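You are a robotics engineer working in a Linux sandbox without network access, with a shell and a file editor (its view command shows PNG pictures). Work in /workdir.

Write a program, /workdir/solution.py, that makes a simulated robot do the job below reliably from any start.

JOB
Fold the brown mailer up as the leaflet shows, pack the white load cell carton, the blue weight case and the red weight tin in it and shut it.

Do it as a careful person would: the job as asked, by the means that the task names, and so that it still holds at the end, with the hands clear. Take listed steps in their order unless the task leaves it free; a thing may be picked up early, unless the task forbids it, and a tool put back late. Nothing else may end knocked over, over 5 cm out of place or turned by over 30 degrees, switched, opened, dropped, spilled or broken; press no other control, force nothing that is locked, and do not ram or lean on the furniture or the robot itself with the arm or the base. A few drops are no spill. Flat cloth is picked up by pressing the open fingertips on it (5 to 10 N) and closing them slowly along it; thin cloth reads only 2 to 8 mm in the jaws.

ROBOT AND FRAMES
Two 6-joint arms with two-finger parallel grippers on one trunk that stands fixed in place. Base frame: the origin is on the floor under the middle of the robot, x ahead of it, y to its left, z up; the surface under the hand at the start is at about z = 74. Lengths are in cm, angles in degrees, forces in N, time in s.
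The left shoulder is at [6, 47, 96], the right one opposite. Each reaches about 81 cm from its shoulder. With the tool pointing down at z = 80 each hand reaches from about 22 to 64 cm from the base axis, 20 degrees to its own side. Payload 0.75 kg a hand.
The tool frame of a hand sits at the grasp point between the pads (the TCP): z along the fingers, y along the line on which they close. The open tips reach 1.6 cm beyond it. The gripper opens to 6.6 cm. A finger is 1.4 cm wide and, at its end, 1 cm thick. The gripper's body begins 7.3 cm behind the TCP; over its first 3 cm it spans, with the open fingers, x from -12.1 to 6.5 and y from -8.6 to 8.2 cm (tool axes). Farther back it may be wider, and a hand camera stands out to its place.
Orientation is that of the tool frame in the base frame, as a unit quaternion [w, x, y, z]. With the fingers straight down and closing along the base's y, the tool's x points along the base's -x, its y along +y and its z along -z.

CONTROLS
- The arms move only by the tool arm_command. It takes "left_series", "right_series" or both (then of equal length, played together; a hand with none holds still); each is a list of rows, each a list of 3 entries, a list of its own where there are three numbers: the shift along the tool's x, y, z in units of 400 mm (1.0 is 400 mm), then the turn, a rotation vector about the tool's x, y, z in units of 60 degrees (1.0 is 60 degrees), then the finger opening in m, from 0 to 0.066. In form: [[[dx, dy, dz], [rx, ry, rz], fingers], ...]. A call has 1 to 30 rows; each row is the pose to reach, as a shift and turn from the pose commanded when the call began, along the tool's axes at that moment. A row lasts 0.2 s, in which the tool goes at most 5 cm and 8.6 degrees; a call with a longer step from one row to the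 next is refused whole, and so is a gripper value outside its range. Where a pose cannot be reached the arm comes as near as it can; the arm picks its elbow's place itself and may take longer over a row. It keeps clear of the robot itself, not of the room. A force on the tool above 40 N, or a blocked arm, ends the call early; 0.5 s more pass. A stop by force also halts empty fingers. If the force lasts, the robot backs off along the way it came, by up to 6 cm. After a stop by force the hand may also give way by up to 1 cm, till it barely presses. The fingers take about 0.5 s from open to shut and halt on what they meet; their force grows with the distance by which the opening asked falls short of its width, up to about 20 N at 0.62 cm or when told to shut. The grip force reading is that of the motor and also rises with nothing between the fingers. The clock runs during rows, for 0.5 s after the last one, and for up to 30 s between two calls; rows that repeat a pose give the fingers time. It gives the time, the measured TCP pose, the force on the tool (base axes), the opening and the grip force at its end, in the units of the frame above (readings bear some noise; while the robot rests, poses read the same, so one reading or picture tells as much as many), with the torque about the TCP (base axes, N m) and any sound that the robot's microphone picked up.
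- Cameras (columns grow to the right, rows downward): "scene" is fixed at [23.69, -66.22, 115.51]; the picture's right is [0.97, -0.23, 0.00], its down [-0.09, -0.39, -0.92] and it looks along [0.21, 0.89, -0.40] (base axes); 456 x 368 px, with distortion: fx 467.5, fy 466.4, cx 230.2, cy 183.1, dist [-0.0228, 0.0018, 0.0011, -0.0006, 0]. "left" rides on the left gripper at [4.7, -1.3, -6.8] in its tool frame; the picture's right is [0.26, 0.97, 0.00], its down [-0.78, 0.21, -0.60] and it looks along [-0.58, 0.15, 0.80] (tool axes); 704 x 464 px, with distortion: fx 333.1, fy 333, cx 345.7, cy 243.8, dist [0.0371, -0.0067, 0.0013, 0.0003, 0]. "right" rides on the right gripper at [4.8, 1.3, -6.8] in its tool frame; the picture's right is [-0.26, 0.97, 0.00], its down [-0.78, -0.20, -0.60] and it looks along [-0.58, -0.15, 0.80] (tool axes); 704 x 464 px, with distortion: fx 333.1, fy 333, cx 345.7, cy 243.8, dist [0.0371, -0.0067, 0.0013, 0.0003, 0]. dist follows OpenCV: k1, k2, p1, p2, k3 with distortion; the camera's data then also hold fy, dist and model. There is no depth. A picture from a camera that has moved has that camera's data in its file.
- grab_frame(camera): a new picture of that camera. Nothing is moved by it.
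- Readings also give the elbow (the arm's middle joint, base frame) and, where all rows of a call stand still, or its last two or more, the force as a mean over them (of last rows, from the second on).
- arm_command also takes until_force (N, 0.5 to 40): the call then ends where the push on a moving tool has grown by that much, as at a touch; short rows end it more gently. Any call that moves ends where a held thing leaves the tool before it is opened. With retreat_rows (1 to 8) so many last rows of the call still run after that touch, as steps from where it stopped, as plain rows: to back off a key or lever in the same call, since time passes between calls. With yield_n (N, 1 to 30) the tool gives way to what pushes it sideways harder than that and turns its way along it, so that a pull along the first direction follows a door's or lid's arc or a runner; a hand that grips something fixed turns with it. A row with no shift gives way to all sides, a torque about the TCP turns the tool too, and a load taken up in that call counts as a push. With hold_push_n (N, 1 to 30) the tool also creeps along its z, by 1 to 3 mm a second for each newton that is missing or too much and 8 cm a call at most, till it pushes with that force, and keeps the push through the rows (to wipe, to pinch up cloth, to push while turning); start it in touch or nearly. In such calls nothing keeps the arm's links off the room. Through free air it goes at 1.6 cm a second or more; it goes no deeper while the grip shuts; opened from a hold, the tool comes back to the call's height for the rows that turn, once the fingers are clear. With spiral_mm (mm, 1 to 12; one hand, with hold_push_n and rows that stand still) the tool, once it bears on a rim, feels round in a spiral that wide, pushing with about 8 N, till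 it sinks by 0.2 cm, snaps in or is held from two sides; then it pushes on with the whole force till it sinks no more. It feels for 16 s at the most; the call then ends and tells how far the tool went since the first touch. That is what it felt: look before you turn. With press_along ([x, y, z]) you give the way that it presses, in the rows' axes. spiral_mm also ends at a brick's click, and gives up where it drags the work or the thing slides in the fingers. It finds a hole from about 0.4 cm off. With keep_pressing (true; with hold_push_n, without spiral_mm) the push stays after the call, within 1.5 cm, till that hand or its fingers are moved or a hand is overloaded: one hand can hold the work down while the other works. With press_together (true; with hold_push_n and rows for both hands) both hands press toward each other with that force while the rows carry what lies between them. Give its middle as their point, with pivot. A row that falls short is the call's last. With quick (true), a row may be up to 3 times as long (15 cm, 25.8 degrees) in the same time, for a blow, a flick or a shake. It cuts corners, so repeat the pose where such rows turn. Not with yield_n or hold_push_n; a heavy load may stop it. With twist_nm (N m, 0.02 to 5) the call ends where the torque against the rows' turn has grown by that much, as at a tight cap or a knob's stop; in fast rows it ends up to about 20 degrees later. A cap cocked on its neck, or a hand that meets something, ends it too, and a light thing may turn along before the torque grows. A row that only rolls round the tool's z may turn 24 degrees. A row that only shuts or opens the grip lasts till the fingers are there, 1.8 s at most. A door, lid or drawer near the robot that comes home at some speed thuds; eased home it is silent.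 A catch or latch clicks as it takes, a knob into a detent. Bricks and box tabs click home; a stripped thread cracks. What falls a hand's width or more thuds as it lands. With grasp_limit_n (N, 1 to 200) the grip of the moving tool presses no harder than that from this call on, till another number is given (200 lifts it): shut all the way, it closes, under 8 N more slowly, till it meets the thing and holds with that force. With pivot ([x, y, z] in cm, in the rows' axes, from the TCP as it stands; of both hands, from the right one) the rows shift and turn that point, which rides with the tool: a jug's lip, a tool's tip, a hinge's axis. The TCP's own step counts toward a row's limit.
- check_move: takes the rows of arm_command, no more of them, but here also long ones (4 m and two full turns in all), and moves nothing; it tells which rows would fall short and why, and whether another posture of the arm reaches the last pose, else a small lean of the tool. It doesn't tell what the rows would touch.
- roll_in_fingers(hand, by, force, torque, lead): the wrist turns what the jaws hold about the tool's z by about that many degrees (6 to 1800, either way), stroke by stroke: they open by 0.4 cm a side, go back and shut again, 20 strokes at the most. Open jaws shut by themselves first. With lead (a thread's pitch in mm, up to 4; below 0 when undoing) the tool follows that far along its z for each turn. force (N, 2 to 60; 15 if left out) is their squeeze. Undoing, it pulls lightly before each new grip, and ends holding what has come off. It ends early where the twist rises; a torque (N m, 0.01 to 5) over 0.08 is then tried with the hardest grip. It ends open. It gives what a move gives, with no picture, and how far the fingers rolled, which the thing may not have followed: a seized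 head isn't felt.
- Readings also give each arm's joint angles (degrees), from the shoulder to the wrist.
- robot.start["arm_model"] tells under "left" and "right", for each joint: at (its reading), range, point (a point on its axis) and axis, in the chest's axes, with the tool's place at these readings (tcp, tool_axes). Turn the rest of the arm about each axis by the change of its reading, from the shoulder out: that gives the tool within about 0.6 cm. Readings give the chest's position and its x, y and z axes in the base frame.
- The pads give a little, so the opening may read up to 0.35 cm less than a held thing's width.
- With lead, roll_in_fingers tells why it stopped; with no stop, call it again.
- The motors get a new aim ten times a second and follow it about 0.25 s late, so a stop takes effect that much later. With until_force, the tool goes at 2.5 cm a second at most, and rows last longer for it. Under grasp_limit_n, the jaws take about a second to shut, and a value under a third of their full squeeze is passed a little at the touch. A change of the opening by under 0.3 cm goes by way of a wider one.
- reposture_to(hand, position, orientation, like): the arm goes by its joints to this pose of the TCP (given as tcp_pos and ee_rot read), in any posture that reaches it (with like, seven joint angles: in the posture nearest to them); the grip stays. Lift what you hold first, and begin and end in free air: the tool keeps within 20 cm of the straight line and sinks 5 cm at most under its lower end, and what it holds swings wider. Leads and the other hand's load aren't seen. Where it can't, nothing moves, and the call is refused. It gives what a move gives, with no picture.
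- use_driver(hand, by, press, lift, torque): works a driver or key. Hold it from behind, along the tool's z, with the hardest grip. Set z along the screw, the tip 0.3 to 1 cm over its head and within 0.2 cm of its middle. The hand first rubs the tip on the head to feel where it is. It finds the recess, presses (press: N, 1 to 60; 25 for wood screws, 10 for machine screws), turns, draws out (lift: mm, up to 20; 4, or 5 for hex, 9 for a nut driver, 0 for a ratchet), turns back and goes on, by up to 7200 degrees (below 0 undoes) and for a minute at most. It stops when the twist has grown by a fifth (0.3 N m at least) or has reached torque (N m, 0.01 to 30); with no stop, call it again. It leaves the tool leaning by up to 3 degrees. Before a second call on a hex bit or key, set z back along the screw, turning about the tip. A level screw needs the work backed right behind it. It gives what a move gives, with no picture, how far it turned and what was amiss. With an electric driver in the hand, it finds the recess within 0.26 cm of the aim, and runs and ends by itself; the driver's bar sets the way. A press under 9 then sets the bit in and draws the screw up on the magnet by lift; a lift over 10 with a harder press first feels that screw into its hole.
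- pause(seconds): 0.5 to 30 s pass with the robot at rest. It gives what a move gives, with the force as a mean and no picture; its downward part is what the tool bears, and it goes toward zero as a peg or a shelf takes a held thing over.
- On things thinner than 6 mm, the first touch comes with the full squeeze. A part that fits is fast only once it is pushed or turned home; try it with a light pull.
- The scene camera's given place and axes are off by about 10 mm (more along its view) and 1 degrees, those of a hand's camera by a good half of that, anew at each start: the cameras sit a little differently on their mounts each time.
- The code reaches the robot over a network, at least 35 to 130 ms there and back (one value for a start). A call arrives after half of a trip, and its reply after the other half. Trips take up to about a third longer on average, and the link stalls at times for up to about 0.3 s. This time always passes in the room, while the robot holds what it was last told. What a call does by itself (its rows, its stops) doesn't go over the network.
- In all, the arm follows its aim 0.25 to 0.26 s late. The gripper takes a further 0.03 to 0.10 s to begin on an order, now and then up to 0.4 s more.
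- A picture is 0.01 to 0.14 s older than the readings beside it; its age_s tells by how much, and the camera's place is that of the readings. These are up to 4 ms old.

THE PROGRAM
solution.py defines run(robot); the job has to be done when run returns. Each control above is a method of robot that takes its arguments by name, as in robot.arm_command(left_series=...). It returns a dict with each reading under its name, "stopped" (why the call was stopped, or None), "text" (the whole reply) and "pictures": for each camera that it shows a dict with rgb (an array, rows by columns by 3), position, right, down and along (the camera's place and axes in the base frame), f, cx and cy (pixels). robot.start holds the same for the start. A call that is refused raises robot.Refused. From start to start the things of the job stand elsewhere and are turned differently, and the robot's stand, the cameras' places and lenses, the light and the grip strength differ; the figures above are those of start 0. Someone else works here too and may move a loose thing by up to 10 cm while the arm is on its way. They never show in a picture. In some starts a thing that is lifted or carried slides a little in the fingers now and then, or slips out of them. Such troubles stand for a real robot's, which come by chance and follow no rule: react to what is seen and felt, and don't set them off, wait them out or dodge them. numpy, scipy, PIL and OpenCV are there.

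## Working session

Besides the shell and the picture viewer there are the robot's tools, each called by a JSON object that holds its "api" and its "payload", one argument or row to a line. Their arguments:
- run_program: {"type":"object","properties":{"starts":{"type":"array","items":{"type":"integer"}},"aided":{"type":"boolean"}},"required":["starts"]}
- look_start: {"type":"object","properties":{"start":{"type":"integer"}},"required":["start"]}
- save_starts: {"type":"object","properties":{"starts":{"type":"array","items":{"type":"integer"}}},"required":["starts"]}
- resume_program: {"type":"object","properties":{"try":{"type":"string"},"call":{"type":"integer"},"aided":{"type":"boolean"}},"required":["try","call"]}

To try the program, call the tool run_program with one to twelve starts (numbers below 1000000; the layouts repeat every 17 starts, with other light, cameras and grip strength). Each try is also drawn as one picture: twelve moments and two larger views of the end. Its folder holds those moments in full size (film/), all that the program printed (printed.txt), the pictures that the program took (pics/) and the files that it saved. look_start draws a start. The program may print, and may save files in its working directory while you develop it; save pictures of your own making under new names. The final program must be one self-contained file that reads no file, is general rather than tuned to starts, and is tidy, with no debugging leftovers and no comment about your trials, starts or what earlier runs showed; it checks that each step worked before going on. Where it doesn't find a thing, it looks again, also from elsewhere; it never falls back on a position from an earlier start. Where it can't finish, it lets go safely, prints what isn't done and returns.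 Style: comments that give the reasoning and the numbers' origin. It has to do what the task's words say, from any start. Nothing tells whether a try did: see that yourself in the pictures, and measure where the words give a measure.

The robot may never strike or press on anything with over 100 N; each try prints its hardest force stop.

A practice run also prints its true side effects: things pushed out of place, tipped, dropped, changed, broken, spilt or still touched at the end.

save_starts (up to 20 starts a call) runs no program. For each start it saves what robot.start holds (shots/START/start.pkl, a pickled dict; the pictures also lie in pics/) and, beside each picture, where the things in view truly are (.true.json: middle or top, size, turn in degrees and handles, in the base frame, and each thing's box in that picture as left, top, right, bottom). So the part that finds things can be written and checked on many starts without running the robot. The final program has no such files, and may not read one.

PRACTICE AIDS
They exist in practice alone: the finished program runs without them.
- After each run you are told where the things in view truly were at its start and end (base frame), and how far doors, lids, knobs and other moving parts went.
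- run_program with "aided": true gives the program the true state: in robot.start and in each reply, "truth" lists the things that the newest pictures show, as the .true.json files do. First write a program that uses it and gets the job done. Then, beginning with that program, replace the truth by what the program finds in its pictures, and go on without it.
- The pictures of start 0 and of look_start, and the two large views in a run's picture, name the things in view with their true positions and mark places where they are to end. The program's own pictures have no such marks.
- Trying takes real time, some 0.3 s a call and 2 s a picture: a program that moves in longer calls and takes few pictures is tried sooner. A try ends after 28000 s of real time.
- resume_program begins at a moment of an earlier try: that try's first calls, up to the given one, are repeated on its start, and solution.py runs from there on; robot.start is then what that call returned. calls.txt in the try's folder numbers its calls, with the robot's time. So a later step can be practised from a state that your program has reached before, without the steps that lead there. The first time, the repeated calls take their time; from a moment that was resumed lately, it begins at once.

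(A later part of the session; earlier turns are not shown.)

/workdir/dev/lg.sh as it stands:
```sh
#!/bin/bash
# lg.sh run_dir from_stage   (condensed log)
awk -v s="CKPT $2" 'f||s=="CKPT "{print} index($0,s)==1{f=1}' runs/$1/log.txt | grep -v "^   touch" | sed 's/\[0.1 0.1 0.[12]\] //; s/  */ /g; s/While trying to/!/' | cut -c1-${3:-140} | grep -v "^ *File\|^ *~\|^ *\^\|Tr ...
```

```bash
cd /workdir; cat src/90_job.py; cat src/60_worker.py
```

```text
# ---------------------------------------------------------------------------------------------- the job

class Job(Closer):
    """The steps in the leaflet's order, each tried until the pictures show that it worked."""

    def pursue(self, aim, done, action, check, tries=4):
        """Act and check until done() holds; after a snag the hands draw back first."""
        for _ in range(tries):
            if done():
                return
            for part in (action, check):
                try:
                    part()
                except Snag as snag:
                    print(f'While trying to {aim}: {snag}.')
                    self.draw_back()
        if not done():
            raise GiveUp(f'could not {aim}')

    def fold(self, aim, limits, action, *also):
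        """Pursue a step that is done when the creases have been seen at these angles at least."""
        self.pursue(aim, lambda: self.outcomes == [{}] and all(self.mailer.angles[name] >= least for name, least in limits.items()),
                    lambda: self.outcomes == [{}] and action(), lambda: self.look(*also))

    def draw_back(self):
        """Let go of the card and leave it the way the fingers point, which is the way they came."""
        for hand in sorted(HANDS, key=lambda hand: bool(self.held) and self.held.hand == hand):
            for _ in range(3):
                try:
                    if self.space(hand).clearance(self.arm[hand].q)[0] < 2:
                        self.jaws(hand, self.width(hand) + 1.2 * (self.width(hand) > 0.08))
                        self.move(hand, shift(0, 0, 3) @ self.aim(hand) @ shift(0, 0, -4), pace=1)
                except Snag:
                    self.arm[hand].bias *= 0
        self.held = None

    def give_up(self):
        self.draw_back()
        for hand in HANDS:
            try:
                self.stand_by(hand)
            except Snag:
                self.draw_back()

    def lies_at(self, place, distance, angle):
        return np.linalg.norm(self.mailer.place[:2] - place[:2]) < distance and abs(wrap(self.mailer.place[2] - place[2])) < angle

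    def swept(self):
        """Points of the table that the blank and the fingers will pass over."""
        now, swing = self.mailer.place, wrap(-self.mailer.place[2])
        pivot = apply(flat_pose(*WORK), BLANK_CENTRE)
        turning = [np.r_[(pivot - turn(EZ * heading) @ BLANK_CENTRE)[:2], heading] for heading in now[2] + np.linspace(0, swing, 14)]
        rim = np.vstack([PANEL_POINTS[name] for name in PANELS])[::3]
        standing = rim[rim[:, 0] < 11.5]  # the lid is in the air by the time the blank is at FOLD
        fingers = cover(np.array([(-2.5, -23), (2.5, -23), (2.5, 23), (-2.5, 23)]), [0])
        return np.vstack([apply(flat_pose(*place), rim) for place in [now, *steps(now, turning[0], 12), *turning]]
                         + [apply(flat_pose(*place), standing) for place in steps(WORK, FOLD, 3)]
                         + [apply(flat_pose(*FOLD), fingers), apply(flat_pose(*PACK), rim[abs(rim).max(1) < 12])])

    def make_room(self):
        """Move the items that are in the blank's way, or will be out of reach once the lid stands in the air."""
        def aside(item):
            return (item.place is not None and barred.query(item.points()[:, :2])[0].min() > 1
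                    and (item in moved or self.packing_room(item, item.pose()[None])[0] > 0.3))

        def park(item):
            self.park(item, swept)
            moved.append(item)

        swept, moved = self.swept(), []
        barred = cKDTree(swept[:, :2])
        for item in self.items:
            self.pursue(f'find the {item.name}', lambda: item.place is not None, lambda: None, lambda: self.find(item), 2)
        self.stand_by(*HANDS)
        for item in self.items:
            self.pursue(f'move the {item.name} aside', lambda: aside(item),
                        lambda: item.place is not None and park(item), lambda: self.find(item), 5)

    def place_blank(self):
        self.pursue('slide the blank into place', lambda: self.lies_at(WORK, 1, 3.5), lambda: self.tow(WORK), self.look, 12)

    def back_wall(self):
        def action():
            if self.mailer.angles['back'] < 25:
                self.place_blank()
                self.fold('lift the wing', {'left wing': 28}, self.lift_wing, 'left wing')
            self.raise_back()
        self.fold('raise the back wall', {'back': 72}, action, 'back', 'lid')

    def front_wall(self):
        self.fold('raise the front wall', {'front': 72}, self.raise_front, 'front')

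    def ears(self):
        for name in EAR_PUSHES:
            self.fold(f'fold in the {name}', {name: 65}, lambda: self.fold_ear(name))

    def sides(self):
        for hand in ('right', 'left'):
            self.fold(f'lock the {hand} wall', {f'{hand} outer': 75, f'{hand} inner': 70}, lambda: self.roll_side(hand))
            self.mailer.angles.update(LOCKED_WALL[hand])
            self.slack.update(dict.fromkeys(LOCKED_WALL[hand], 0.5))

    def place_box(self):
        self.pursue('move the box', lambda: self.lies_at(PACK, 1.2, 5), lambda: self.drag(PACK), lambda: self.look('lid'))

    def pack_all(self):
        for item in self.items:
            def check():
                self.find(item)
                self.look()
            self.pursue(f'pack the {item.name}', lambda: self.packed(item),
                        lambda: item.place is not None and self.pack(item), check, 7)

    def lid_flaps(self):
        self.place_box()
        self.look('lid', 'tuck')
        self.fold('crease the tuck flap', {'tuck': 60}, self.crease_tuck, 'tuck', 'lid', 'right wing')
        self.fold('crease the right wing', {'right wing': 60}, lambda: self.crease_wing('right'), 'lid', *WINGS)
        self.fold('crease the left wing', {'left wing': 60}, lambda: self.crease_wing('left'), 'lid', 'left wing')

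    def wings(self):
        self.pursue('stand the lid up', lambda: self.mailer.angles['lid'] > -12 and self.lies_at(SHUT, 1.5, 5),
                    self.raise_lid, lambda: self.look('lid', *WINGS))
        self.fold('get the wings into the box', {'lid': 36}, self.lower_wings, 'lid', 'tuck')

    def close(self):
        """The last degrees of the lid hide between the walls, so they are felt; that it stays down is seen."""
        def action():
            felt[:] = [self.press_lid() if self.mailer.angles['lid'] > 78 else self.shut()]

        felt = [False]
        self.pursue('shut the lid', lambda: felt[0] and self.outcomes == [{}] and self.mailer.angles['lid'] > 84,
                    lambda: self.outcomes == [{}] and action(), lambda: self.look('lid'), 7)
        self.stand_by(*HANDS)

    def begin(self):
        self.pursue('find the flat blank', lambda: len(self.sightings) > 7, self.survey, lambda: None, 3)

    def regauge(self):
        """Calibrate again on the blank where it now lies, since that is where the fine work is done."""
        before = len(self.sightings)
        self.pursue('calibrate the arms', lambda: len(self.sightings) > before + 3, lambda: self.gauge(4), lambda: None, 3)


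def run(robot):
    job = Job(robot)
    stages = [('find the blank', job.begin), ('clear the table', job.make_room), ('place the blank', job.place_blank),
              ('calibrate', job.regauge), ('raise the back wall', job.back_wall), ('raise the front wall', job.front_wall),
              ('fold the ears in', job.ears), ('lock the side walls', job.sides), ('move the box', job.place_box),
              ('pack the three things', job.pack_all), ("crease the lid's flaps", job.lid_flaps),
              ('get the wings in', job.wings), ('shut the lid', job.close)]
    for k, (_, stage) in enumerate(stages):
        try:
            stage()
        except (GiveUp, Snag) as reason:
            job.give_up()
            print(f'Stopped: {reason}. Not done: {", ".join(name for name, _ in stages[k:])}.')
            return
    print('The mailer is folded, packed and shut.')


# ---------------------------------------------------------------------------------------------- moving and looking

STAND_BY = {hand: pose((33, 45 * SIDE[hand], 102), tool(-15 * SIDE[hand])) for hand in HANDS}
Hold = namedtuple('Hold', 'hand pose force tip')


class Worker(Hands):
    """Moves the hands about the table, and keeps track of what lies on it."""

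    def __init__(self, robot):
        super().__init__(robot)
        self.rng = np.random.default_rng(0)
        self.table, self.mailer = Table(), None
        # Sizes as measured in pictures; the slots in the box leave room for the fingers and the lid's flaps.
        self.items = [Item('white load cell carton', 'white', 8.8, 3.4, 0.05, (0.4, 3.55, 0)),
                      Item('blue weight case', 'blue', 5.6, 4.4, 0.5, (2.6, -2.5, 90)),
                      Item('red weight tin', 'red', 4.4, 4.4, 2.2, (-2.3, -2.7, 0))]
        self.outcomes = [{}]  # what may have become of the creases since the last look, the likeliest first
        self.slack = dict.fromkeys(CREASES, 0.01)  # how far each crease may move while others are worked
        self.mounts, self.sightings, self.rests = {}, [], []
        self.held = None  # the hand that keeps the mailer from sliding

    def space(self, hand, grip=None, changes=None, cargo=(), without=()):
        points = [self.table.points()]
        points += [item.points() for item in self.items if item.place is not None and item not in without]
        if self.mailer:
            points += [self.mailer.points(outcome) for outcome in ([changes] if changes else self.outcomes)]
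        arm = self.arm[hand]
        return Space(arm, self.arm[OTHER[hand]], np.vstack(points), arm.grip if grip is None else grip, cargo)

    def fly(self, hand, T, grip=None, cargo=(), pace=3.5):
        """Go to T through free air; the jaws take their new opening on the way."""
        self.release(hand)
        if hand in self.unsure:
            self.anchor(hand)
        arm = self.arm[hand]
        grip = arm.grip if grip is None else grip
        space = self.space(hand, max(grip, arm.grip, self.width(hand)), cargo=cargo)
        corners = space.route(arm.joints(T), self.rng, 2.0) or space.route(arm.joints(T), self.rng, 1.0)
        if corners is None:
            raise Snag(f'the {hand} hand has no clear way')
        path = np.vstack([space.stride(a, b, pace) for a, b in zip(corners, corners[1:])])
        arm.bias *= 0.5
        return self.play({hand: [Row(P, grip) for P in arm.place(path)] + [Row(T, grip)]}, free=True)

    def stand_by(self, *hands):
        for hand in hands:
            if gap(self.aim(hand), STAND_BY[hand])[0] > 1:
                self.fly(hand, STAND_BY[hand])

    def rise(self, hand, height, pace=1.5):
        return self.move(hand, shift(0, 0, height) @ self.aim(hand), pace=pace)

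    def roomiest(self, hand, options, stages):
        """The option that leaves the hand's body most room; a stage is (an option's pose, grip, changed creases).

        A joint that leaps from one stage to the next shows that the wrist comes straight in between.
        """
        q = np.array([self.arm[hand].joints(np.array([pose_of(option) for option in options])) for pose_of, *_ in stages])
        rooms = [self.space(hand, grip, changes).clearance(postures, ('table', 'things'))
                 for postures, (_, grip, changes) in zip(q, stages)]
        return options[np.minimum(np.min([*rooms, 4 - abs(np.diff(q, axis=0)).max((0, 2)) / 20], 0), 2.5).argmax()]

    def touch(self, hand, T, force):
        """Lower the fingertips on a level surface expected at T and press. Returns the pose at which they rest."""
        self.move(hand, shift(0, 0, 0.7) @ T, rest=1, free=True)
        for _ in range(3):
            # 3 N sink a free hand by a third of a cm or so; one that stays higher has met the surface.
            self.move(hand, T, pace=0.3, rest=1, load=-3 * EZ)
            above = self.tip(hand)[2, 3] - T[2, 3]
            T = shift(0, 0, above) @ T
            if above > 0.6:
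                raise Snag(f'something lies under the {hand} hand')
            if above > -0.12:
                break
        # The last bit of the way has to lead down, or the joints' friction would be allowed for the wrong way.
        self.arm[hand].q = self.arm[hand].joints(shift(0, 0, 0.2) @ T)
        self.move(hand, T, pace=0.1, rest=2, load=-force * EZ)
        return T

    def hold(self, hand, spot, R, force, *names):
        """Press the mailer on the table at that spot, and see how it lies now."""
        T = self.mailer.at((*spot, CARD + support(R, EZ)), R)
        if not (self.held and self.held.hand == hand and gap(self.held.pose, T)[0] < 2 > gap(self.held.pose, T)[1] / 5):
            self.release(*HANDS)
            if self.space(hand, 0).clearance(self.arm[hand].joints(shift(0, 0, 5) @ T))[0] < 2:
                self.stand_by(OTHER[hand])
            self.fly(hand, shift(0, 0, 5) @ T, 0)
            self.held = Hold(hand, self.touch(hand, T, force), force, self.tip(hand)[:3, 3])
            self.confirm(*names)
        self.held = self.held._replace(force=force)

    def release(self, *hands):
        if self.held and self.held.hand in hands:
            hand, self.held = self.held.hand, None
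            if self.width(hand) > 0.5:
                self.jaws(hand, 2.5)
            self.move(hand, self.aim(hand) @ shift(0, 0, -1.5), self.aim(hand) @ shift(0, 0, -7), pace=1.5)

    def picture(self, hand):
        view = View(self.robot.grab_frame(camera=hand)['pictures'][hand], self.arm[hand])
        view.grip = self.width(hand)
        return view

    def viewpoints(self, hand, target, distances, tilt, count=600):
        """Postures with room round them from which the camera sees the target just above the fingertips."""
        arm = self.arm[hand]
        sight = unit(arm.mount[:3, :3] @ vec(0, -0.3, 1))
        aiming = turn(unit(np.cross(sight, EZ)) * math.degrees(math.acos(sight[2])))
        poses = []
        for yaw, lean, towards, distance in self.rng.uniform((-180, 0, -180, distances[0]),
                                                             (180, 1, 180, distances[1]), (count, 4)):
            R = tool(yaw, tilt * math.sqrt(lean), towards)
            poses.append(pose(target - distance * R[:, 2], R @ aiming) @ shift(*-arm.mount[:3, 3]))
        q = arm.joints(np.array(poses))
        q = q[self.space(hand, 6.6).clearance(q) > 2.5]
        return q[np.argsort(abs(q - arm.q).max(1))]

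    def view_from(self, hand, q):
        self.fly(hand, self.arm[hand].place(q), 6.6)
        return self.picture(hand)

    def glance(self, spot, hands=HANDS, distances=(34, 42), tilt=25):
        """A view of that spot on the table, steeply from above if an arm can get there."""
        for steepness in (tilt, tilt + 15, tilt + 30):
            for hand in sorted(hands, key=lambda hand: -SIDE[hand] * spot[1]):
                postures = self.viewpoints(hand, vec(*spot[:2], TABLE), distances, steepness)
                if len(postures):
                    return self.view_from(hand, postures[0])
        raise Snag('no camera gets a view of that spot')

    def best_view(self, hands, doubt, wanted):
        """The view that promises to bring the doubts about the mailer closest to what is wanted."""
        guess, choices = Mailer(self.mailer.place), []
        states = [self.mailer.guess(self.outcomes[0]) - doubt * k * (np.arange(len(doubt)) > 2) for k in (0, 1)]
        guess.state = states[0]
        centre = (guess.points().min(0) + guess.points().max(0)) / 2
        for hand in hands:
            arm, other = self.arm[hand], self.arm[OTHER[hand]]
            # A lid that is nearly shut sticks out of the box's outline only when seen from low down.
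            postures = self.viewpoints(hand, centre, (26, 38), 75 if guess.angles['lid'] > 80 else 50)
            for q in postures[:90:3]:
                eye = Eye(self.lens, self.size, arm.place(q) @ arm.mount)
                hidden = sum(eye.shadow(centres[0], radii) for centres, radii in
                             (arm_balls(arm, q, 6.6), arm_balls(other, other.q, other.grip)))
                cost = abs(q - arm.q).max() / 150
                for guess.state in states:
                    uv, _, by_state, by_camera = silhouette(eye, guess)
                    behind = eye.ground(uv)[:, 0]  # the card shows against the mat only
                    rows = np.c_[by_state, by_camera][(sample(hidden, uv) == 0) & (behind > self.table.edge)
                                                      & (behind < FAR_LIMIT)]
                    cost += np.log1p((doubts(rows.T @ rows / 3 ** 2, doubt) / wanted) ** 2).sum() / 2
                choices.append((cost, hand, q))
        if not choices:
            raise Snag('no camera gets a view of the mailer')
        return self.view_from(*min(choices, key=lambda choice: choice[0])[1:])

    def look(self, *names):
        """Find where the mailer lies and which outcome came about; the named creases are wanted to 4 degrees."""
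        mailer, views = self.mailer, []
        hands = [OTHER[self.held.hand]] if self.held else HANDS
        moved = {name for outcome in self.outcomes for name in outcome}
        self.slack.update(dict.fromkeys(moved, 4.0))
        spread = np.r_[1.0, 1.0, 3.0, [12.0 if name in moved else self.slack[name] for name in CREASES]]
        wanted = np.r_[0.2, 0.2, 0.8, [5.0 if name in names else 14.0 for name in CREASES]]
        guesses, doubt = [mailer.guess(outcome) for outcome in self.outcomes], spread
        for _ in range(4):
            views.append(self.best_view(hands, doubt, wanted))
            doubt, share = recognise(mailer, views, guesses, spread)
            if share < 0.66:  # someone has moved it, or a flap is not where it was
                mailer.state = guesses[0]
                regain(mailer, views)
                spread = np.r_[1.5, 1.5, 5.0, np.maximum(spread[3:], np.where(spread[3:] > 1, 12, 2))]
                doubt, share = recognise(mailer, views, [np.r_[mailer.place, g[3:]] for g in guesses], spread)
            if share < 0.66:
                doubt = spread
            elif (doubt <= wanted).all():
                break
        if share < 0.5:
            mailer.state = guesses[0]
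            raise Snag('the mailer cannot be made out')
        self.outcomes = [{}]
        return views

    def confirm(self, *names):
        """Look once more just before acting: someone may have moved the mailer while the arms were on their way."""
        before = self.mailer.pose
        self.look(*names)
        distance, angle = gap(before, self.mailer.pose)
        if distance > 1.5 or angle > 6:
            raise Snag('the mailer has moved')

    def sight(self, view):
        """Note where the camera stood relative to the flat blank, whose outline serves as a calibration target."""
        camera, blank = self.arm[view.hand].place(view.q) @ self.arm[view.hand].mount, Mailer(self.mailer.place)
        for searched in (False, True):
            view.camera = camera
            if searched:
                blank.place = vec(*find_blank(view)[0])
            information, share = fit_outline(blank, [view], blank.state, np.full(len(blank.state), 1e-3),
                                             vec(4, 4, 4, 2, 2, 2), (30, 20, 12, 8, 5, 3, 3))
            if share > 0.6:
                # Once an arm is roughly calibrated, a blank that shows far from its place has been moved.
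                seen = camera @ inv(view.camera) @ blank.pose
                if gap(seen, self.mailer.pose)[0] > 2 and sum(s.hand == view.hand for s in self.sightings) > 2:
                    self.rests.append(vec(*seen[:2, 3], heading_of(seen)))
                floor = np.diag(vec(0.1, 0.1, 0.1, 0.05, 0.05, 0.05) ** 2)
                root = np.linalg.cholesky(np.linalg.inv(np.linalg.inv(information[-6:, -6:] + 0.05 * np.eye(6)) + floor)).T
                self.sightings.append(Sighting(view.hand, view.q, inv(blank.pose) @ view.camera, root, len(self.rests) - 1))
                return

    def gauge(self, count):
        """Calibrate both arms from count views each of the flat blank, from postures as unlike as may be."""
        self.rests.append(self.mailer.place)
        views = []
        for hand in HANDS:
            self.stand_by(OTHER[hand])
            wanted = len(self.sightings) + count
            for _ in range(2 * count):
                postures = self.viewpoints(hand, apply(self.mailer.pose, BLANK_CENTRE), (27, 38), 50)
                if len(self.sightings) == wanted or not len(postures):
                    break
                earlier = [seen.q for seen in self.sightings + views if seen.hand == hand] or [self.arm[hand].q]
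                novelty = cdist(postures, earlier, 'seuclidean', V=vec(1, 1, 1, 4, 2, 12)).min(1)
                travel = abs(postures - self.arm[hand].q).max(1)
                views.append(self.view_from(hand, postures[(novelty - travel / 4).argmax()]))
                self.sight(views[-1])
                self.recalibrate()
        return views

    def recalibrate(self):
        while self.sightings:
            misfits, rests = calibrate(self.arm, self.mounts, self.sightings, self.rests)
            if misfits.max() < 7:  # true sightings miss by 1 to 3 standard deviations
                self.rests, self.mailer.place = rests, rests[-1]
                return
            del self.sightings[misfits.argmax()]

    def survey(self):
        """Find the blank, calibrate the arms on it, and map the table."""
        spots = {'left': [(42, 22), (46, 45)], 'right': [(45, -12), (44, -38), (54, -28)]}
        views = []
        for hand in HANDS:
            self.stand_by(OTHER[hand])
            views += [self.glance(spot, [hand]) for spot in spots[hand]]
        self.lens, self.size = views[0].lens, views[0].size
        for hand in HANDS:
            self.mounts[hand] = fit_mount([view for view in views if view.hand == hand])
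            self.arm[hand].mount = MOUNT[hand] @ twist(self.mounts[hand][0])
        for view in views:
            place, score = find_blank(view)
            if score > 0.3:
                break
        else:
            raise Snag('no flat blank in sight')
        self.mailer = Mailer(place)
        views += self.gauge(6)
        for view in views:
            view.camera = self.arm[view.hand].place(view.q) @ self.arm[view.hand].mount
            self.table.carve(view)
        for thing in [item for item in self.items if item.locate(views)] + [self.mailer]:
            self.table.vacate(thing.points())
```

```bash
cd /workdir; dev/lg.sh 065_start0 ears 175 | head -120
```

```text
 789 catch_ r [ -0.2 -21.6 -0.1] e [-0.2 -0.1 -0. ] F [-10 -16 11] g 0.01 16 o [ 0 -1 18] dM [-0.3 0.1 -0.4] 0 Rinner=-0 Rfear~90 Router=-0 Rtop=0 Rbear~86 Louter=0 Linner=-0 
 790 catch_ r [ -0.2 -21.6 -0.1] e [-0.2 -0. -0. ] F [ -8 -17 9] g 0.01 16 o [ 0 -1 19] dM [-0.3 0.1 -0.4] 0 Rinner=-0 Rfear~90 Router=0 Rtop=0 Rbear~86 Louter=0 Linner=-0 Lto
 793 catch_ r [ -0.1 -21.6 -0. ] e [-0.1 0. -0.1] F [ -2 -10 -3] g 0.01 16 o [-1 0 20] dM [-0.2 0.2 0.6] 0 Rinner=0 Rfear~90 Router=0 Rtop=0 Rbear~86 Louter=0 Linner=-0 Ltop=0
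 795 roll_s r [ -0.1 -21.5 0.8] e [-0.1 0.1 -0.1] F [ 8 -2 -4] g 0.01 16 o [-2 9 20] dM [-0.2 0.2 0.6] 0 Rinner=2 Rfear~90 Router=3 Rtop=2 Rbear~86 Louter=0 Linner=-0 Ltop=0
 796 roll_s r [ -0. -21.2 1.7] e [-0. 0.1 0. ] F [ 5 -5 -2] g 0.01 15 o [-3 9 20] dM [-0.3 0.1 0.6] 0 Rinner=10 Rfear~90 Router=-0 Rtop=10 Rbear~86 Louter=0 Linner=-0 Ltop=0
 798 roll_s r [ -0. -20.1 2.5] e [-0. 0.6 0.3] F [ 1 -3 2] g 0.01 16 o [-3 9 22] dM [-0.3 0.1 0.6] 0 Rinner=11 Rfear=90 Router=8 Rtop=13 Rbear=86 Louter=0 Linner~-0 Ltop=0
 800 roll_s r [ -0.2 -18.7 2.1] e [-0.2 0.5 0.1] F [-6 -7 2] g 0.01 16 o [-2 6 21] dM [-0.3 0.1 0.6] 0 Rinner=10 Rfear=90 Router=12 Rtop=12 Rbear=86 Louter=0 Linner~-0 Ltop=0
 801 roll_s r [ 0.1 -17.4 2.2] e [0.1 0.3 0.4] F [ -8 -10 5] g 0.01 16 o [-2 7 20] dM [-0.2 0.1 0.6] 0 Rinner=18 Rfear=90 Router=4 Rtop=27 Rbear=86 Louter=0 Linner~-0 Ltop=0
 803 roll_s r [ 0.2 -17. 3.7] e [0.2 0.2 0.4] F [-3 -6 -4] g 0.01 16 o [-3 7 20] dM [-0.2 0.1 0.6] 0 Rinner=11 Rfear=90 Router=18 Rtop=22 Rbear=86 Louter=0 Linner~-0 Ltop=0
 804 roll_s r [ 0.1 -16.1 5.2] e [0.1 0.4 0.7] F [ 0 -2 -4] g 0.01 15 o [-4 8 21] dM [-0.2 0.1 0.6] 0 Rinner=10 Rfear=90 Router=32 Rtop=19 Rbear=86 Louter=0 Linner~-0 Ltop=0
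 805 roll_s r [ -0. -15.1 6.2] e [-0. 0.5 0.5] F [ 1 -2 -4] g 0.01 16 o [ 0 4 22] dM [-0.2 0.1 0.6] 0 Rinner=10 Rfear=90 Router=42 Rtop=18 Rbear=86 Louter=0 Linner~-0 Ltop=0
 806 roll_s r [ -0.1 -14. 7.1] e [-0.1 0.5 0.4] F [ 0 -2 -4] g 0.01 16 o [-1 4 21] dM [-0.2 0.1 0.6] 0 Rinner=10 Rfear=90 Router=51 Rtop=17 Rbear=86 Louter=0 Linner~-0 Ltop=0
 808 roll_s r [ -0.1 -13.1 7.6] e [-0.1 0.1 0.1] F [-4 -7 2] g 0.01 15 o [ 0 3 22] dM [-0.2 0.1 0.6] 0 Rinner=9 Rfear=90 Router=58 Rtop=17 Rbear=86 Louter=0 Linner~-0 Ltop=0
 809 roll_s r [ -0.1 -11.8 7.9] e [-0.1 0.2 -0.1] F [-6 -6 2] g 0.37 0 o [ 0 2 22] dM [-0.2 0.1 0.6] 0 Rinner=9 Rfear=90 Router=69 Rtop=17 Rbear=86 Louter=0 Linner~-0 Ltop=0
 811 roll_s r [ -0.1 -11. 8. ] e [-0.1 -0.1 -0.2] F [-7 -7 2] g 1.23 0 o [-1 2 19] dM [-0.2 0.1 0.6] 0 Rinner=9 Rfear=90 Router=78 Rtop=16 Rbear=87 Louter=0 Linner~-0 Ltop=0
 812 roll_s r [ 0. -10. 7.9] e [ 0. -0.1 -0.2] F [-7 -8 2] g 2.09 0 o [ 0 1 20] dM [-0.2 0.1 0.6] 0 Rinner=9 Rfear=90 Router=88 Rtop=16 Rbear=89 Louter=0 Linner~-0 Ltop=0
 813 roll_s r [ 0.1 -9.4 7.4] e [ 0.1 -0.5 -0.4] F [ -8 -10 3] g 2.87 0 o [ 2 -2 20] dM [-0.2 0.1 0.6] 0 Rinner=14 Rfear=99 Router=92 Rtop=27 Rbear=100 Louter=0 Linner~-0 Ltop
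 814 roll_s r [ 0.1 -9.3 7.2] e [ 0.1 -0.5 -0.3] F [ -8 -10 3] g 3.75 0 o [-1 0 19] dM [-0.2 0.1 0.6] 0 Rinner=15 Rfear=105 Router=92 Rtop=36 Rbear=108 Louter=0 Linner~-0 Ltop
 816 roll_s r [ 0.1 -9.3 6.7] e [ 0.1 -0.4 -0.3] F [ -8 -10 2] g 4.52 0 o [-4 3 19] dM [-0.2 0.1 0.6] 0 Rinner=15 Rfear=106 Router=92 Rtop=49 Rbear=108 Louter=0 Linner~-0 Ltop
 817 roll_s r [ 0.1 -8.7 6.4] e [ 0.1 -0.5 -0.4] F [ -8 -10 2] g 3.9 0 o [-3 1 20] dM [-0.2 0.1 0.6] 0 Rinner=14 Rfear=97 Router=91 Rtop=64 Rbear=98 Louter=0 Linner~-0 Ltop=0
 819 roll_s r [ 0.2 -8.2 6.1] e [ 0.2 -0.2 -0.2] F [-3 -5 4] g 4.25 0 o [-3 3 21] dM [-0.2 0.1 0.6] 0 Rinner=12 Rfear=97 Router=91 Rtop=73 Rbear=97 Louter=0 Linner~-0 Ltop=0
 820 roll_s r [ 0.1 -7.9 5.6] e [ 0.1 -0. -0.2] F [-6 -9 4] g 4.47 0 o [ 2 0 19] dM [-0.2 0.1 0.6] 0 Rinner=15 Rfear=97 Router=90 Rtop=80 Rbear=95 Louter=0 Linner~-0 Ltop=0
 822 roll_s r [ 0.1 -7.9 5.3] e [ 0.1 -0.1 -0. ] F [1 2 7] g 4.51 1 o [-1 -1 20] dM [-0.2 0.1 0.6] 0 Rinner=22 Rfear=97 Router=91 Rtop=82 Rbear=96 Louter=0 Linner~-0 Ltop=0
 823 roll_s r [ 0.2 -7.8 4.7] e [ 0.2 -0.3 0. ] F [-6 -8 5] g 4.2 0 o [-4 -1 19] dM [-0.2 0.1 0.6] 0 Rinner=33 Rfear=92 Router=89 Rtop=85 Rbear=92 Louter=0 Linner~-0 Ltop=0
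 825 roll_s r [-0.1 -6.8 4. ] e [-0.1 0.3 0.3] F [-2 -5 5] g 4.01 1 o [-4 5 15] dM [-0.2 0.1 0.6] 0 Rinner=32 Rfear=95 Router=90 Rtop=87 Rbear=95 Louter=0 Linner~-0 Ltop=0
 !! 373 ['row 3 (right hand): left; the comm']
 826 roll_s r [-0.2 -7. 3. ] e [0. 0. 0.] F [4 6 1] g 3.98 1 o [-2 2 3] dM [-0.2 0.1 0.6] 0 Rinner=46 Rfear=93 Router=90 Rtop=89 Rbear=93 Louter=0 Linner~-0 Ltop=0
 828 roll_s r [-0.1 -7.2 1.8] e [-0.1 -0.1 -0. ] F [ -6 -10 3] g 3.34 1 o [-10 9 17] dM [-0.1 0.2 1.6] 0 Rinner=55 Rfear=90 Router=90 Rtop=94 Rbear=90 Louter=0 Linner~-0 Ltop=
 829 stroke r [-0.2 -7.6 1.6] e [-0.2 0.2 0. ] F [11 14 -4] g 2.49 3 o [-3 4 15] dM [-0.2 0.2 1.6] 0 Rinner=66 Rfear=90 Router=90 Rtop=95 Rbear=90 Louter=0 Linner~-0 Ltop=0
 830 stroke r [-0.1 -8.1 1.8] e [-0.1 0.2 0. ] F [10 12 -2] g 1.56 10 o [-3 4 15] dM [-0.2 0.2 1.6] 0 Rinner=97 Rfear=90 Router=90 Rtop=73 Rbear=90 Louter=0 Linner~-0 Ltop=0
 837 stroke r [-0.1 -8.4 1.9] e [-0.1 0.1 0.1] F [ 5 7 -3] g 0.9 10 o [-2 3 15] dM [-0.1 0.2 1.6] 0 Rinner=111 Rfear=90 Router=90 Rtop=69 Rbear=90 Louter=0 Linner~-0 Ltop=0
 !! 378 ['heard: click, click']
 838 stroke r [-0.4 -8.5 0.6] e [-0.4 0. -1.1] F [ 4 6 15] g 0.97 10 o [-3 4 14] dM [-0.3 0.1 1.6] 0 Rinner=97 Rfear=90 Router=90 Rtop=84 Rbear=90 Louter=0 Linner~-0 Ltop=0
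 839 stroke r [-0.4 -8.4 0.3] e [-0.4 -0.1 -0.8] F [1 1 0] g 1.23 0 o [-3 4 16] dM [-0.2 0.2 1.6] 0 Rinner=96 Rfear=90 Router=90 Rtop=83 Rbear=90 Louter=0 Linner~-0 Ltop=0
 841 stroke r [-0.1 -8. 1. ] e [-0.1 -0.3 -0.4] F [ -7 -10 1] g 2.43 0 o [-3 3 15] dM [-0.3 0.2 1.6] 0 Rinner=96 Rfear=90 Router=90 Rtop=83 Rbear=90 Louter=0 Linner~-0 Ltop=0
 842 latch r [-0.1 -7.9 8.3] e [-0.1 -0.2 -0.1] F [ 1 0 -3] g 2.43 0 o [-3 4 14] dM [-0.2 0.2 1.6] 0 Rinner=96 Rfear=90 Router=90 Rtop=83 Rbear=90 Louter=0 Linner~-0 Ltop=0
 846 #384 look r [0.83] [43. 5.5 2.4] [ 0.4 -0. -0.6] Router 88/90 Rtop 62 Rinner 98/96
 850 releas l [-0.5 6.8 6.5] e [-0.1 0. -0.4] F [ 6 -5 -4] g 0.0 16 o [5 5 0] dM [-0.5 0. 0.6] 0 Rinner=96 Rfear~90 Router~90 Rtop=83 Rbear~90 Louter=0 Linner=-0 Ltop=0
 860 pinch_ r [-0.1 -8.5 2.4] e [-0.1 -0. -0.1] F [-1 0 1] g 2.97 0 o [ 4 -1 0] dM [-0.5 0. 0.6] 0 Rinner=96 Rfear=90 Router=90 Rtop=83 Rbear=90 Louter~0 Linner~-0 Ltop~0
 861 pinch_ r [-0.1 -8.6 2.3] e [-0.1 -0.1 -0.2] F [-8 -8 3] g 0.89 21 o [4 0 0] dM [-0.6 0. 0.6] 0 Rinner=97 Rfear=90 Router=90 Rtop=84 Rbear=90 Louter~0 Linner~-0 Ltop~0
 865 #393 look l [0.84] [42.9 5.3 2.5] [ 0.5 -0.2 -0.5] 
 877 catch_ l [-0.1 21.5 -0.2] e [-0.1 -0.1 0. ] F [-10 11 7] g 0.03 16 o [-3 -5 5] dM [-0.2 -0.1 0.5] 0 Rinner=97 Rfear=90 Router=90 Rtop=84 Rbear=90 Louter=0 Linner=-0 Ltop~
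 880 catch_ l [ 0.1 21.3 -0.2] e [ 0.1 -0.3 -0.1] F [ 3 4 -4] g 0.03 16 o [-2 -5 6] dM [-0.1 -0.3 0.5] 0 Rinner=97 Rfear=90 Router=90 Rtop=84 Rbear=90 Louter=0 Linner=-0 Ltop~
 881 roll_s l [ 0.1 21.2 0.9] e [ 0.1 -0.4 0. ] F [ 6 3 -3] g 0.03 16 o [ 1 -9 17] dM [-0.1 -0.3 0.5] 0 Rinner=97 Rfear=90 Router=90 Rtop=84 Rbear=90 Louter=3 Linner=3 Ltop~0
 883 roll_s l [ 0.3 21.2 1.9] e [ 0.3 -0.1 0.2] F [ 4 6 -2] g 0.03 16 o [ 5 -4 15] dM [-0.3 0.1 -0.5] 0 Rinner=97 Rfear=90 Router=90 Rtop=84 Rbear=90 Louter=-0 Linner=12 Ltop~
 885 roll_s l [ 0.4 20.7 2.5] e [ 0.4 -0. 0.3] F [0 7 5] g 0.03 16 o [ 7 -2 16] dM [-0.3 0.1 -0.5] 0 Rinner=97 Rfear=90 Router=90 Rtop=84 Rbear=90 Louter=-0 Linner=17 Ltop~0
 886 roll_s l [-0.2 18.6 2.2] e [-0.2 -0.7 0.1] F [-4 4 4] g 0.03 16 o [-1 -7 15] dM [-0.3 0.2 -0.5] 0 Rinner=97 Rfear=90 Router=90 Rtop=84 Rbear=90 Louter=13 Linner=12 Ltop~0
 888 roll_s l [ 0.3 17.5 2.2] e [ 0.3 -0.2 0.4] F [-7 9 4] g 0.03 16 o [ 5 -3 17] dM [-0.2 0.2 -1.5] 0 Rinner=97 Rfear=90 Router=90 Rtop=84 Rbear=90 Louter=6 Linner=20 Ltop~0
 889 roll_s l [ 0.4 17. 3.7] e [ 0.4 -0.3 0.5] F [-2 7 -2] g 0.03 16 o [-3 -8 13] dM [-0.2 0.2 -1.5] 0 Rinner=97 Rfear=90 Router=90 Rtop=84 Rbear=90 Louter=19 Linner=14 Ltop~0
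 891 roll_s l [ 0.2 15.8 5.2] e [ 0.2 -0.7 0.7] F [ 0 3 -3] g 0.03 16 o [ 4 0 16] dM [-0.2 0.2 -1.5] 0 Rinner=97 Rfear=90 Router=90 Rtop=84 Rbear=90 Louter=30 Linner=17 Ltop~0
 892 roll_s l [-0. 14.9 6.3] e [-0. -0.7 0.6] F [ 1 3 -3] g 0.03 16 o [ 1 -3 12] dM [-0.3 0.1 -1.5] 0 Rinner=97 Rfear=90 Router=90 Rtop=84 Rbear=90 Louter=42 Linner=13 Ltop~0
 893 roll_s l [-0. 14. 7.] e [-0. -0.5 0.3] F [ 1 1 -4] g 0.03 16 o [ 1 -2 13] dM [-0.3 0.1 -0.5] 0 Rinner=97 Rfear=90 Router=90 Rtop=84 Rbear=90 Louter=51 Linner=12 Ltop~0
 894 roll_s l [-0.1 12.9 7.7] e [-0.1 -0.3 0.2] F [ 1 2 -4] g 0.03 16 o [ 4 6 14] dM [-0.3 0.1 -0.5] 0 Rinner=97 Rfear=90 Router=90 Rtop=84 Rbear=90 Louter=59 Linner=12 Ltop~0
 896 roll_s l [-0.1 11.9 8. ] e [-0.1 -0.1 0. ] F [-5 5 2] g 0.37 0 o [ 3 3 10] dM [-0.4 0.1 -0.5] 0 Rinner=97 Rfear=90 Router=90 Rtop=84 Rbear=90 Louter=70 Linner=10 Ltop~0
 897 roll_s l [-0.1 10.9 8.1] e [-0.1 -0. -0. ] F [-6 5 3] g 1.23 0 o [ 4 5 11] dM [-0.4 0.2 -0.5] 0 Rinner=97 Rfear=90 Router=90 Rtop=84 Rbear=90 Louter=79 Linner=10 Ltop~0
 898 roll_s l [ 0. 10. 8.] e [ 0. 0.1 -0.1] F [-6 4 2] g 2.06 0 o [ 3 3 11] dM [-0.4 0.2 -0.5] 0 Rinner=97 Rfear=90 Router=90 Rtop=84 Rbear=90 Louter=88 Linner=10 Ltop~0
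 899 roll_s l [0. 9.5 7.7] e [ 0. 0.6 -0.2] F [-8 8 3] g 2.86 0 o [ 2 4 12] dM [-0.4 0.2 -0.5] 0 Rinner=97 Rfear=90 Router=90 Rtop=84 Rbear=90 Louter=90 Linner=16 Ltop~0
 901 roll_s l [0. 9.5 7.4] e [ 0. 0.6 -0.2] F [-6 7 2] g 3.65 0 o [ 2 4 12] dM [-0.4 0.2 -1.5] 0 Rinner=97 Rfear=90 Router=90 Rtop=84 Rbear=90 Louter=90 Linner=17 Ltop~0
 902 roll_s l [0.1 9.5 7.1] e [ 0.1 0.6 -0.2] F [-5 7 2] g 4.53 0 o [ 0 0 12] dM [-0.3 0.2 -1.5] 0 Rinner=96 Rfear=90 Router=90 Rtop=84 Rbear=90 Louter=91 Linner=17 Ltop~0
 904 roll_s l [0.1 8.7 6.8] e [ 0.1 0.5 -0.2] F [-3 4 2] g 4.0 0 o [-3 -2 10] dM [-0.3 0.2 -1.5] 0 Rinner=96 Rfear=90 Router=90 Rtop=84 Rbear=90 Louter=90 Linner=15 Ltop~0
 906 roll_s l [0.1 8.3 6.4] e [ 0.1 0.2 -0.2] F [-3 7 2] g 4.09 0 o [-6 -7 12] dM [-0.3 0.2 -1.5] 0 Rinner=96 Rfear=90 Router=90 Rtop=84 Rbear=90 Louter=90 Linner=15 Ltop~0
 907 roll_s l [-0. 7.8 6. ] e [-0. -0.2 -0.1] F [-4 5 2] g 4.34 0 o [-4 -2 11] dM [-0.3 0.2 -1.5] 0 Rinner=96 Rfear=90 Router=90 Rtop=84 Rbear=90 Louter=90 Linner=14 Ltop~0
 909 roll_s l [0.1 7.9 5.6] e [ 0.1 -0. 0. ] F [0 0 4] g 4.49 0 o [ 0 5 10] dM [-0.3 0.2 -1.5] 0 Rinner=96 Rfear=90 Router=90 Rtop=84 Rbear=90 Louter=87 Linner=14 Ltop~0
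 910 roll_s l [0.1 7.9 4.9] e [0.1 0.3 0. ] F [-6 5 6] g 4.31 0 o [-5 -1 10] dM [-0.3 0.1 -1.5] 0 Rinner=96 Rfear=90 Router=90 Rtop=84 Rbear=90 Louter=87 Linner=23 Ltop~0
 912 roll_s l [0.2 7.3 4.5] e [ 0.2 -0. 0.6] F [-7 10 10] g 4.18 0 o [ 1 2 11] dM [-0.3 0.1 -1.5] 0 Rinner=96 Rfear=90 Router=90 Rtop=84 Rbear=90 Louter=89 Linner=19 Ltop~0
 913 roll_s l [0.5 7. 4.2] e [ 0.5 -0.1 1.2] F [-8 12 16] g 3.91 0 o [ 0 2 13] dM [-0.2 0.1 -1.5] 0 Rinner=96 Rfear=90 Router=90 Rtop=84 Rbear=90 Louter=89 Linner=24 Ltop~0
 914 roll_s l [0.7 7.5 2.6] e [0.7 0.3 0.7] F [ 2 6 10] g 3.42 1 o [ 3 5 13] dM [-0.1 0. -0.5] 0 Rinner=96 Rfear=90 Router=90 Rtop=84 Rbear=90 Louter=89 Linner=50 Ltop~0
 916 stroke l [0.8 7.9 2.3] e [0.8 0.1 0.7] F [ 5 -3 -3] g 2.45 1 o [-5 -9 7] dM [-0.3 0.1 -1.5] 0 Rinner=96 Rfear=90 Router=90 Rtop=84 Rbear=90 Louter=89 Linner=62 Ltop~0
 917 stroke l [0.5 8.1 2.4] e [ 0.5 -0.2 0.6] F [ 8 -8 -2] g 1.86 15 o [-2 -5 7] dM [-0.5 0.2 -0.5] 0 Rinner=96 Rfear=90 Router=90 Rtop=84 Rbear=90 Louter=89 Linner=79 Ltop~0
 919 stroke l [0.4 8.2 2.5] e [ 0.4 -0.3 0.7] F [ 8 -7 -2] g 1.8 14 o [-2 -4 8] dM [-0.5 0.3 -0.5] 0 Rinner=96 Rfear=90 Router=90 Rtop=84 Rbear=90 Louter=89 Linner=81 Ltop~0
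 920 stroke l [0.5 8. 2.3] e [ 0.5 -0.3 1.2] F [-5 6 18] g 1.75 12 o [-1 -4 8] dM [-0.5 0.2 -0.5] 0 Rinner=96 Rfear=90 Router=90 Rtop=84 Rbear=90 Louter=90 Linner=86 Ltop~0
 921 stroke l [0.4 8. 1.4] e [0.4 0.3 0. ] F [-6 9 2] g 2.4 1 o [-3 -6 9] dM [-0.4 0.2 -0.5] 0 Rinner=96 Rfear=90 Router=90 Rtop=84 Rbear=90 Louter=89 Linner=79 Ltop~0
 923 latch l [0.3 7.8 8.7] e [0.3 0. 0.3] F [ 1 -1 -4] g 2.37 0 o [ 0 -2 7] dM [-0.5 0.2 -0.5] 0 Rinner=96 Rfear=90 Router=90 Rtop=84 Rbear=90 Louter=52 Linner=44 Ltop~0
 924 press_ l [0. 8.3 8.3] e [ 0. -0.1 0.3] F [ 6 -7 -2] g 0.0 16 o [-1 -2 8] dM [-0.5 0.2 -0.5] 0 Rinner=96 Rfear=90 Router=90 Rtop=84 Rbear=90 Louter=52 Linner=44 Ltop~0
 925 press_ l [0. 8.5 6.6] e [0. 0.1 0. ] F [ 0 -1 3] g 0.0 16 o [ 0 -2 8] dM [-0.5 0.2 -0.5] 0 Rinner=96 Rfear=90 Router=90 Rtop=84 Rbear=90 Louter=47 Linner=51 Ltop~0
 927 press_ l [-0.1 8.4 6. ] e [-0.1 0. -0.1] F [-1 1 15] g 0.0 16 o [ 0 -1 8] dM [-0.5 0.2 -0.5] 0 Rinner=96 Rfear=90 Router=90 Rtop=84 Rbear=90 Louter=47 Linner=58 Ltop~0
 928 press_ l [-0.1 8.4 5.9] e [-0.1 -0. -0.2] F [-2 1 20] g 0.0 16 o [ 2 -1 8] dM [-0.5 0.2 -0.5] 0 Rinner=96 Rfear=90 Router=90 Rtop=84 Rbear=90 Louter=48 Linner=61 Ltop~0
 929 press_ l [ 0.1 8.4 10.2] e [0.1 0. 0.1] F [ 2 -2 -4] g 0.0 16 o [ 0 -1 9] dM [-0.5 0.2 -0.5] 0 Rinner=96 Rfear=90 Router=90 Rtop=84 Rbear=90 Louter=47 Linner=44 Ltop~0
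 934 #438 look l [0.73] [43.4 4.9 1.9] [ 0.4 -0. -0.1] Louter 46 Ltop 44 Linner 58
 944 #441 look l [0.9] [43.4 4.9 2.1] [ 0.4 -0. 0.1] Louter 47(2) Linner 58/44
 954 roll_s l [-0. 13.2 6.1] e [-0. 0. -0.1] F [-4 2 2] g 4.0 0 o [ 0 -2 10] dM [-0.4 0. -0.1] 0 Rinner=96 Rfear=90 Router=90 Rtop=84 Rbear~90 Louter=47 Linner=44 Ltop=55
 955 roll_s l [-0.5 11.7 5.5] e [-0.5 -0.6 -0.1] F [-5 2 1] g 4.0 0 o [ 3 -3 9] dM [-0.8 0.6 -1.1] 0 Rinner=96 Rfear=90 Router=90 Rtop=84 Rbear~90 Louter=53 Linner=45 Ltop=59
 957 roll_s l [-0.2 11.4 5.6] e [-0.2 0.1 -0.4] F [-4 3 2] g 4.1 0 o [ 0 0 10] dM [-0.1 -0. -1.1] 0 Rinner=96 Rfear=90 Router=90 Rtop=84 Rbear~90 Louter=49 Linner=47 Ltop=60
 958 roll_s l [-0. 10.6 5.8] e [-0. 0.4 -0.4] F [-5 4 2] g 4.2 0 o [ 6 6 12] dM [-0.1 -0. -1.1] 0 Rinner=96 Rfear=90 Router=90 Rtop=84 Rbear~90 Louter=55 Linner=48 Ltop=62
 960 roll_s l [-0. 9.5 5.9] e [-0. 0.4 -0.3] F [-4 4 1] g 4.29 0 o [ 6 7 10] dM [-0.1 -0. -1.1] 0 Rinner=96 Rfear=90 Router=90 Rtop=84 Rbear~90 Louter=62 Linner=49 Ltop=64
 962 roll_s l [0. 8.4 5.8] e [ 0. 0.5 -0.3] F [-5 5 2] g 4.32 1 o [ 6 8 11] dM [-0.1 -0. -1.1] 0 Rinner=96 Rfear=90 Router=90 Rtop=84 Rbear~90 Louter=68 Linner=50 Ltop=65
 963 roll_s l [0.1 8.1 5.5] e [ 0.1 0.2 -0. ] F [-3 2 6] g 4.63 1 o [3 5 9] dM [-0.1 -0. -1.1] 0 Rinner=96 Rfear=90 Router=90 Rtop=84 Rbear~90 Louter=73 Linner=55 Ltop=61
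 965 roll_s l [0.2 8. 5.5] e [0.2 0.4 0.6] F [-10 8 15] g 4.44 2 o [0 1 7] dM [-0.1 -0. -1.1] 0 Rinner=96 Rfear=90 Router=90 Rtop=84 Rbear~90 Louter=75 Linner=59 Ltop=57
 966 roll_s l [0.2 6.6 5.7] e [ 0.2 -0.7 1.8] F [-6 7 26] g 4.25 1 o [ -6 -10 8] dM [-0.1 0. -1.1] 0 Rinner=96 Rfear=90 Router=90 Rtop=84 Rbear~90 Louter=90 Linner=44 Ltop=56
! lock the left wall: the left wall does not roll in.
 988 #463 look r [0.79] [43. 5.4 1.3] [ 0.4 -0.1 0.3] Louter 56/52 Ltop 54/55 Linner 65/44
1003 pinch_ r [-0.1 -8.5 2.5] e [-0.1 0. -0. ] F [2 1 3] g 2.99 0 o [4 0 0] dM [-0.4 0.1 -0.3] 0 Rinner=96 Rfear=90 Router=90 Rtop=84 Rbear=90 Louter~52 Linner~44 Ltop~55
1004 pinch_ r [-0.1 -8.5 2.3] e [-0.1 -0. -0.2] F [-4 -5 3] g 0.92 20 o [ 4 -1 -1] dM [-0.4 -0. -0.3] 0 Rinner=96 Rfear=90 Router=90 Rtop=84 Rbear=90 Louter~52 Linner~44 Ltop~
 1008 #470 look l [0.74] [43. 5.3 1.4] [ 0.4 -0.1 0.4] 
 1012 #473 look l [0.72] [43. 5.3 1.6] [ 0.4 -0.1 0.6] Louter 52(1)
1018 roll_s l [ 0.1 12.2 5.8] e [0.1 0. 0.1] F [-5 2 2] g 4.39 0 o [-2 -3 4] dM [-0.4 0.1 -0.6] 0 Rinner=96 Rfear=90 Router=90 Rtop=84 Rbear=90 Louter=51 Linner=44 Ltop=55
1019 roll_s l [-0.4 11. 4.8] e [-0.4 -0.5 -0.2] F [-5 4 3] g 4.41 0 o [ -5 -12 15] dM [-0.4 0.1 -0.6] 0 Rinner=96 Rfear=90 Router=90 Rtop=84 Rbear=90 Louter=54 Linner=51 Ltop=
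1020 roll_s l [-0.2 10.6 5. ] e [-0.2 -0. -0.2] F [-7 6 7] g 4.38 0 o [ 3 -1 14] dM [-0.4 0.1 -0.6] 0 Rinner=96 Rfear=90 Router=90 Rtop=84 Rbear=90 Louter=58 Linner=51 Ltop=66
1021 roll_s l [ 0.2 10. 5.3] e [ 0.2 0.3 -0. ] F [-8 6 8] g 4.36 0 o [ 0 -1 13] dM [-0.4 0.1 -0.6] 0 Rinner=96 Rfear=90 Router=90 Rtop=84 Rbear=90 Louter=62 Linner=51 Ltop=66
1022 roll_s l [0.4 9.1 5.5] e [0.4 0.4 0.2] F [-7 5 9] g 4.39 0 o [-4 -2 10] dM [-0.3 -0. -0.6] 0 Rinner=96 Rfear=90 Router=90 Rtop=84 Rbear=90 Louter=69 Linner=50 Ltop=65
1024 roll_s l [0.6 8.5 5.6] e [0.6 0.9 0.7] F [-10 10 17] g 4.16 0 o [ 3 8 12] dM [-0.3 0.1 -0.6] 0 Rinner=96 Rfear=90 Router=90 Rtop=84 Rbear=90 Louter=72 Linner=50 Ltop=65
1025 roll_s l [0.6 6.8 5.8] e [ 0.6 -0.5 1.8] F [-3 8 21] g 4.29 0 o [-5 -7 12] dM [-0.3 0.1 -0.6] 0 Rinner=96 Rfear=90 Router=90 Rtop=84 Rbear=90 Louter=89 Linner=44 Ltop=56
! lock the left wall: the left wall does not roll in.
 1047 #493 look r [0.8] [43.1 5.3 0.7] [ 0.4 -0.1 -0.3] Louter 53/52 Ltop 56/55 Linner 65/44
1062 pinch_ r [-0.1 -8.5 2.4] e [-0.1 -0. -0.1] F [ 0 -1 2] g 2.99 0 o [4 0 1] dM [-0.4 0.1 0.3] 0 Rinner=96 Rfear~90 Router=90 Rtop=84 Rbear=90 Louter~52 Linner=44 Ltop~55
1064 pinch_ r [-0.1 -8.6 2.4] e [-0.1 -0.1 -0.1] F [-2 -1 4] g 0.91 20 o [ 4 -1 0] dM [-0.4 0. 0.3] 0 Rinner=96 Rfear~90 Router=90 Rtop=84 Rbear=90 Louter~52 Linner=44 Ltop~55
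 1068 #500 look l [0.88] [43.2 5.2 0.8] [ 0.5 -0.1 -0.2] Linner 65/44
 1073 #503 look l [0.81] [43.1 5.2 0.7] [ 0.4 -0.1 -0.3] Louter 52(1) Linner 65/44
1081 roll_s l [ 0.1 11.8 5.6] e [ 0.1 -0.1 0. ] F [-2 2 3] g 4.5 0 o [-2 -1 5] dM [-0.4 0.1 0.3] 0 Rinner=96 Rfear~90 Router=90 Rtop=84 Rbear=90 Louter=51 Linner=44 Ltop=55
1083 roll_s l [-0.3 11. 4.9] e [-0.3 0. -0.1] F [-6 7 7] g 4.46 0 o [ 0 -5 14] dM [-0.3 0.1 0.3] 0 Rinner=96 Rfear~90 Router=90 Rtop=84 Rbear=90 Louter=54 Linner=51 Ltop=67
1084 roll_s l [ 0. 10.5 5.2] e [0. 0.5 0.1] F [-8 9 9] g 4.41 0 o [ 0 -6 16] dM [-0.4 0.1 0.3] 0 Rinner=96 Rfear~90 Router=90 Rtop=84 Rbear=90 Louter=55 Linner=51 Ltop=67
1085 roll_s l [0.4 9.9 5.5] e [0.4 0.8 0.3] F [-10 8 14] g 4.42 0 o [-5 -5 13] dM [-0.4 0. -0.7] 0 Rinner=96 Rfear~90 Router=90 Rtop=84 Rbear=90 Louter=58 Linner=54 Ltop=64
1086 roll_s l [0.6 8.7 5.6] e [0.6 0.8 0.8] F [-10 12 17] g 4.2 0 o [-6 -6 14] dM [-0.3 -0. -0.7] 0 Rinner=96 Rfear~90 Router=90 Rtop=84 Rbear=90 Louter=68 Linner=56 Ltop=60
1088 roll_s l [0.6 6.6 5.8] e [ 0.6 -0.7 1.8] F [-7 12 24] g 4.3 2 o [-3 -9 12] dM [-0.3 0.1 -0.7] 0 Rinner=96 Rfear~90 Router=90 Rtop=84 Rbear=90 Louter=90 Linner=44 Ltop=56
! lock the left wall: the left wall does not roll in.
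 1108 #522 look r [0.75] [43.3 5.2 -0. ] [ 0.4 -0.1 -0. ] Louter 54/52 Ltop 52/55 Linner 63/44
GIVEUP could not lock the left wall
real 1075
```

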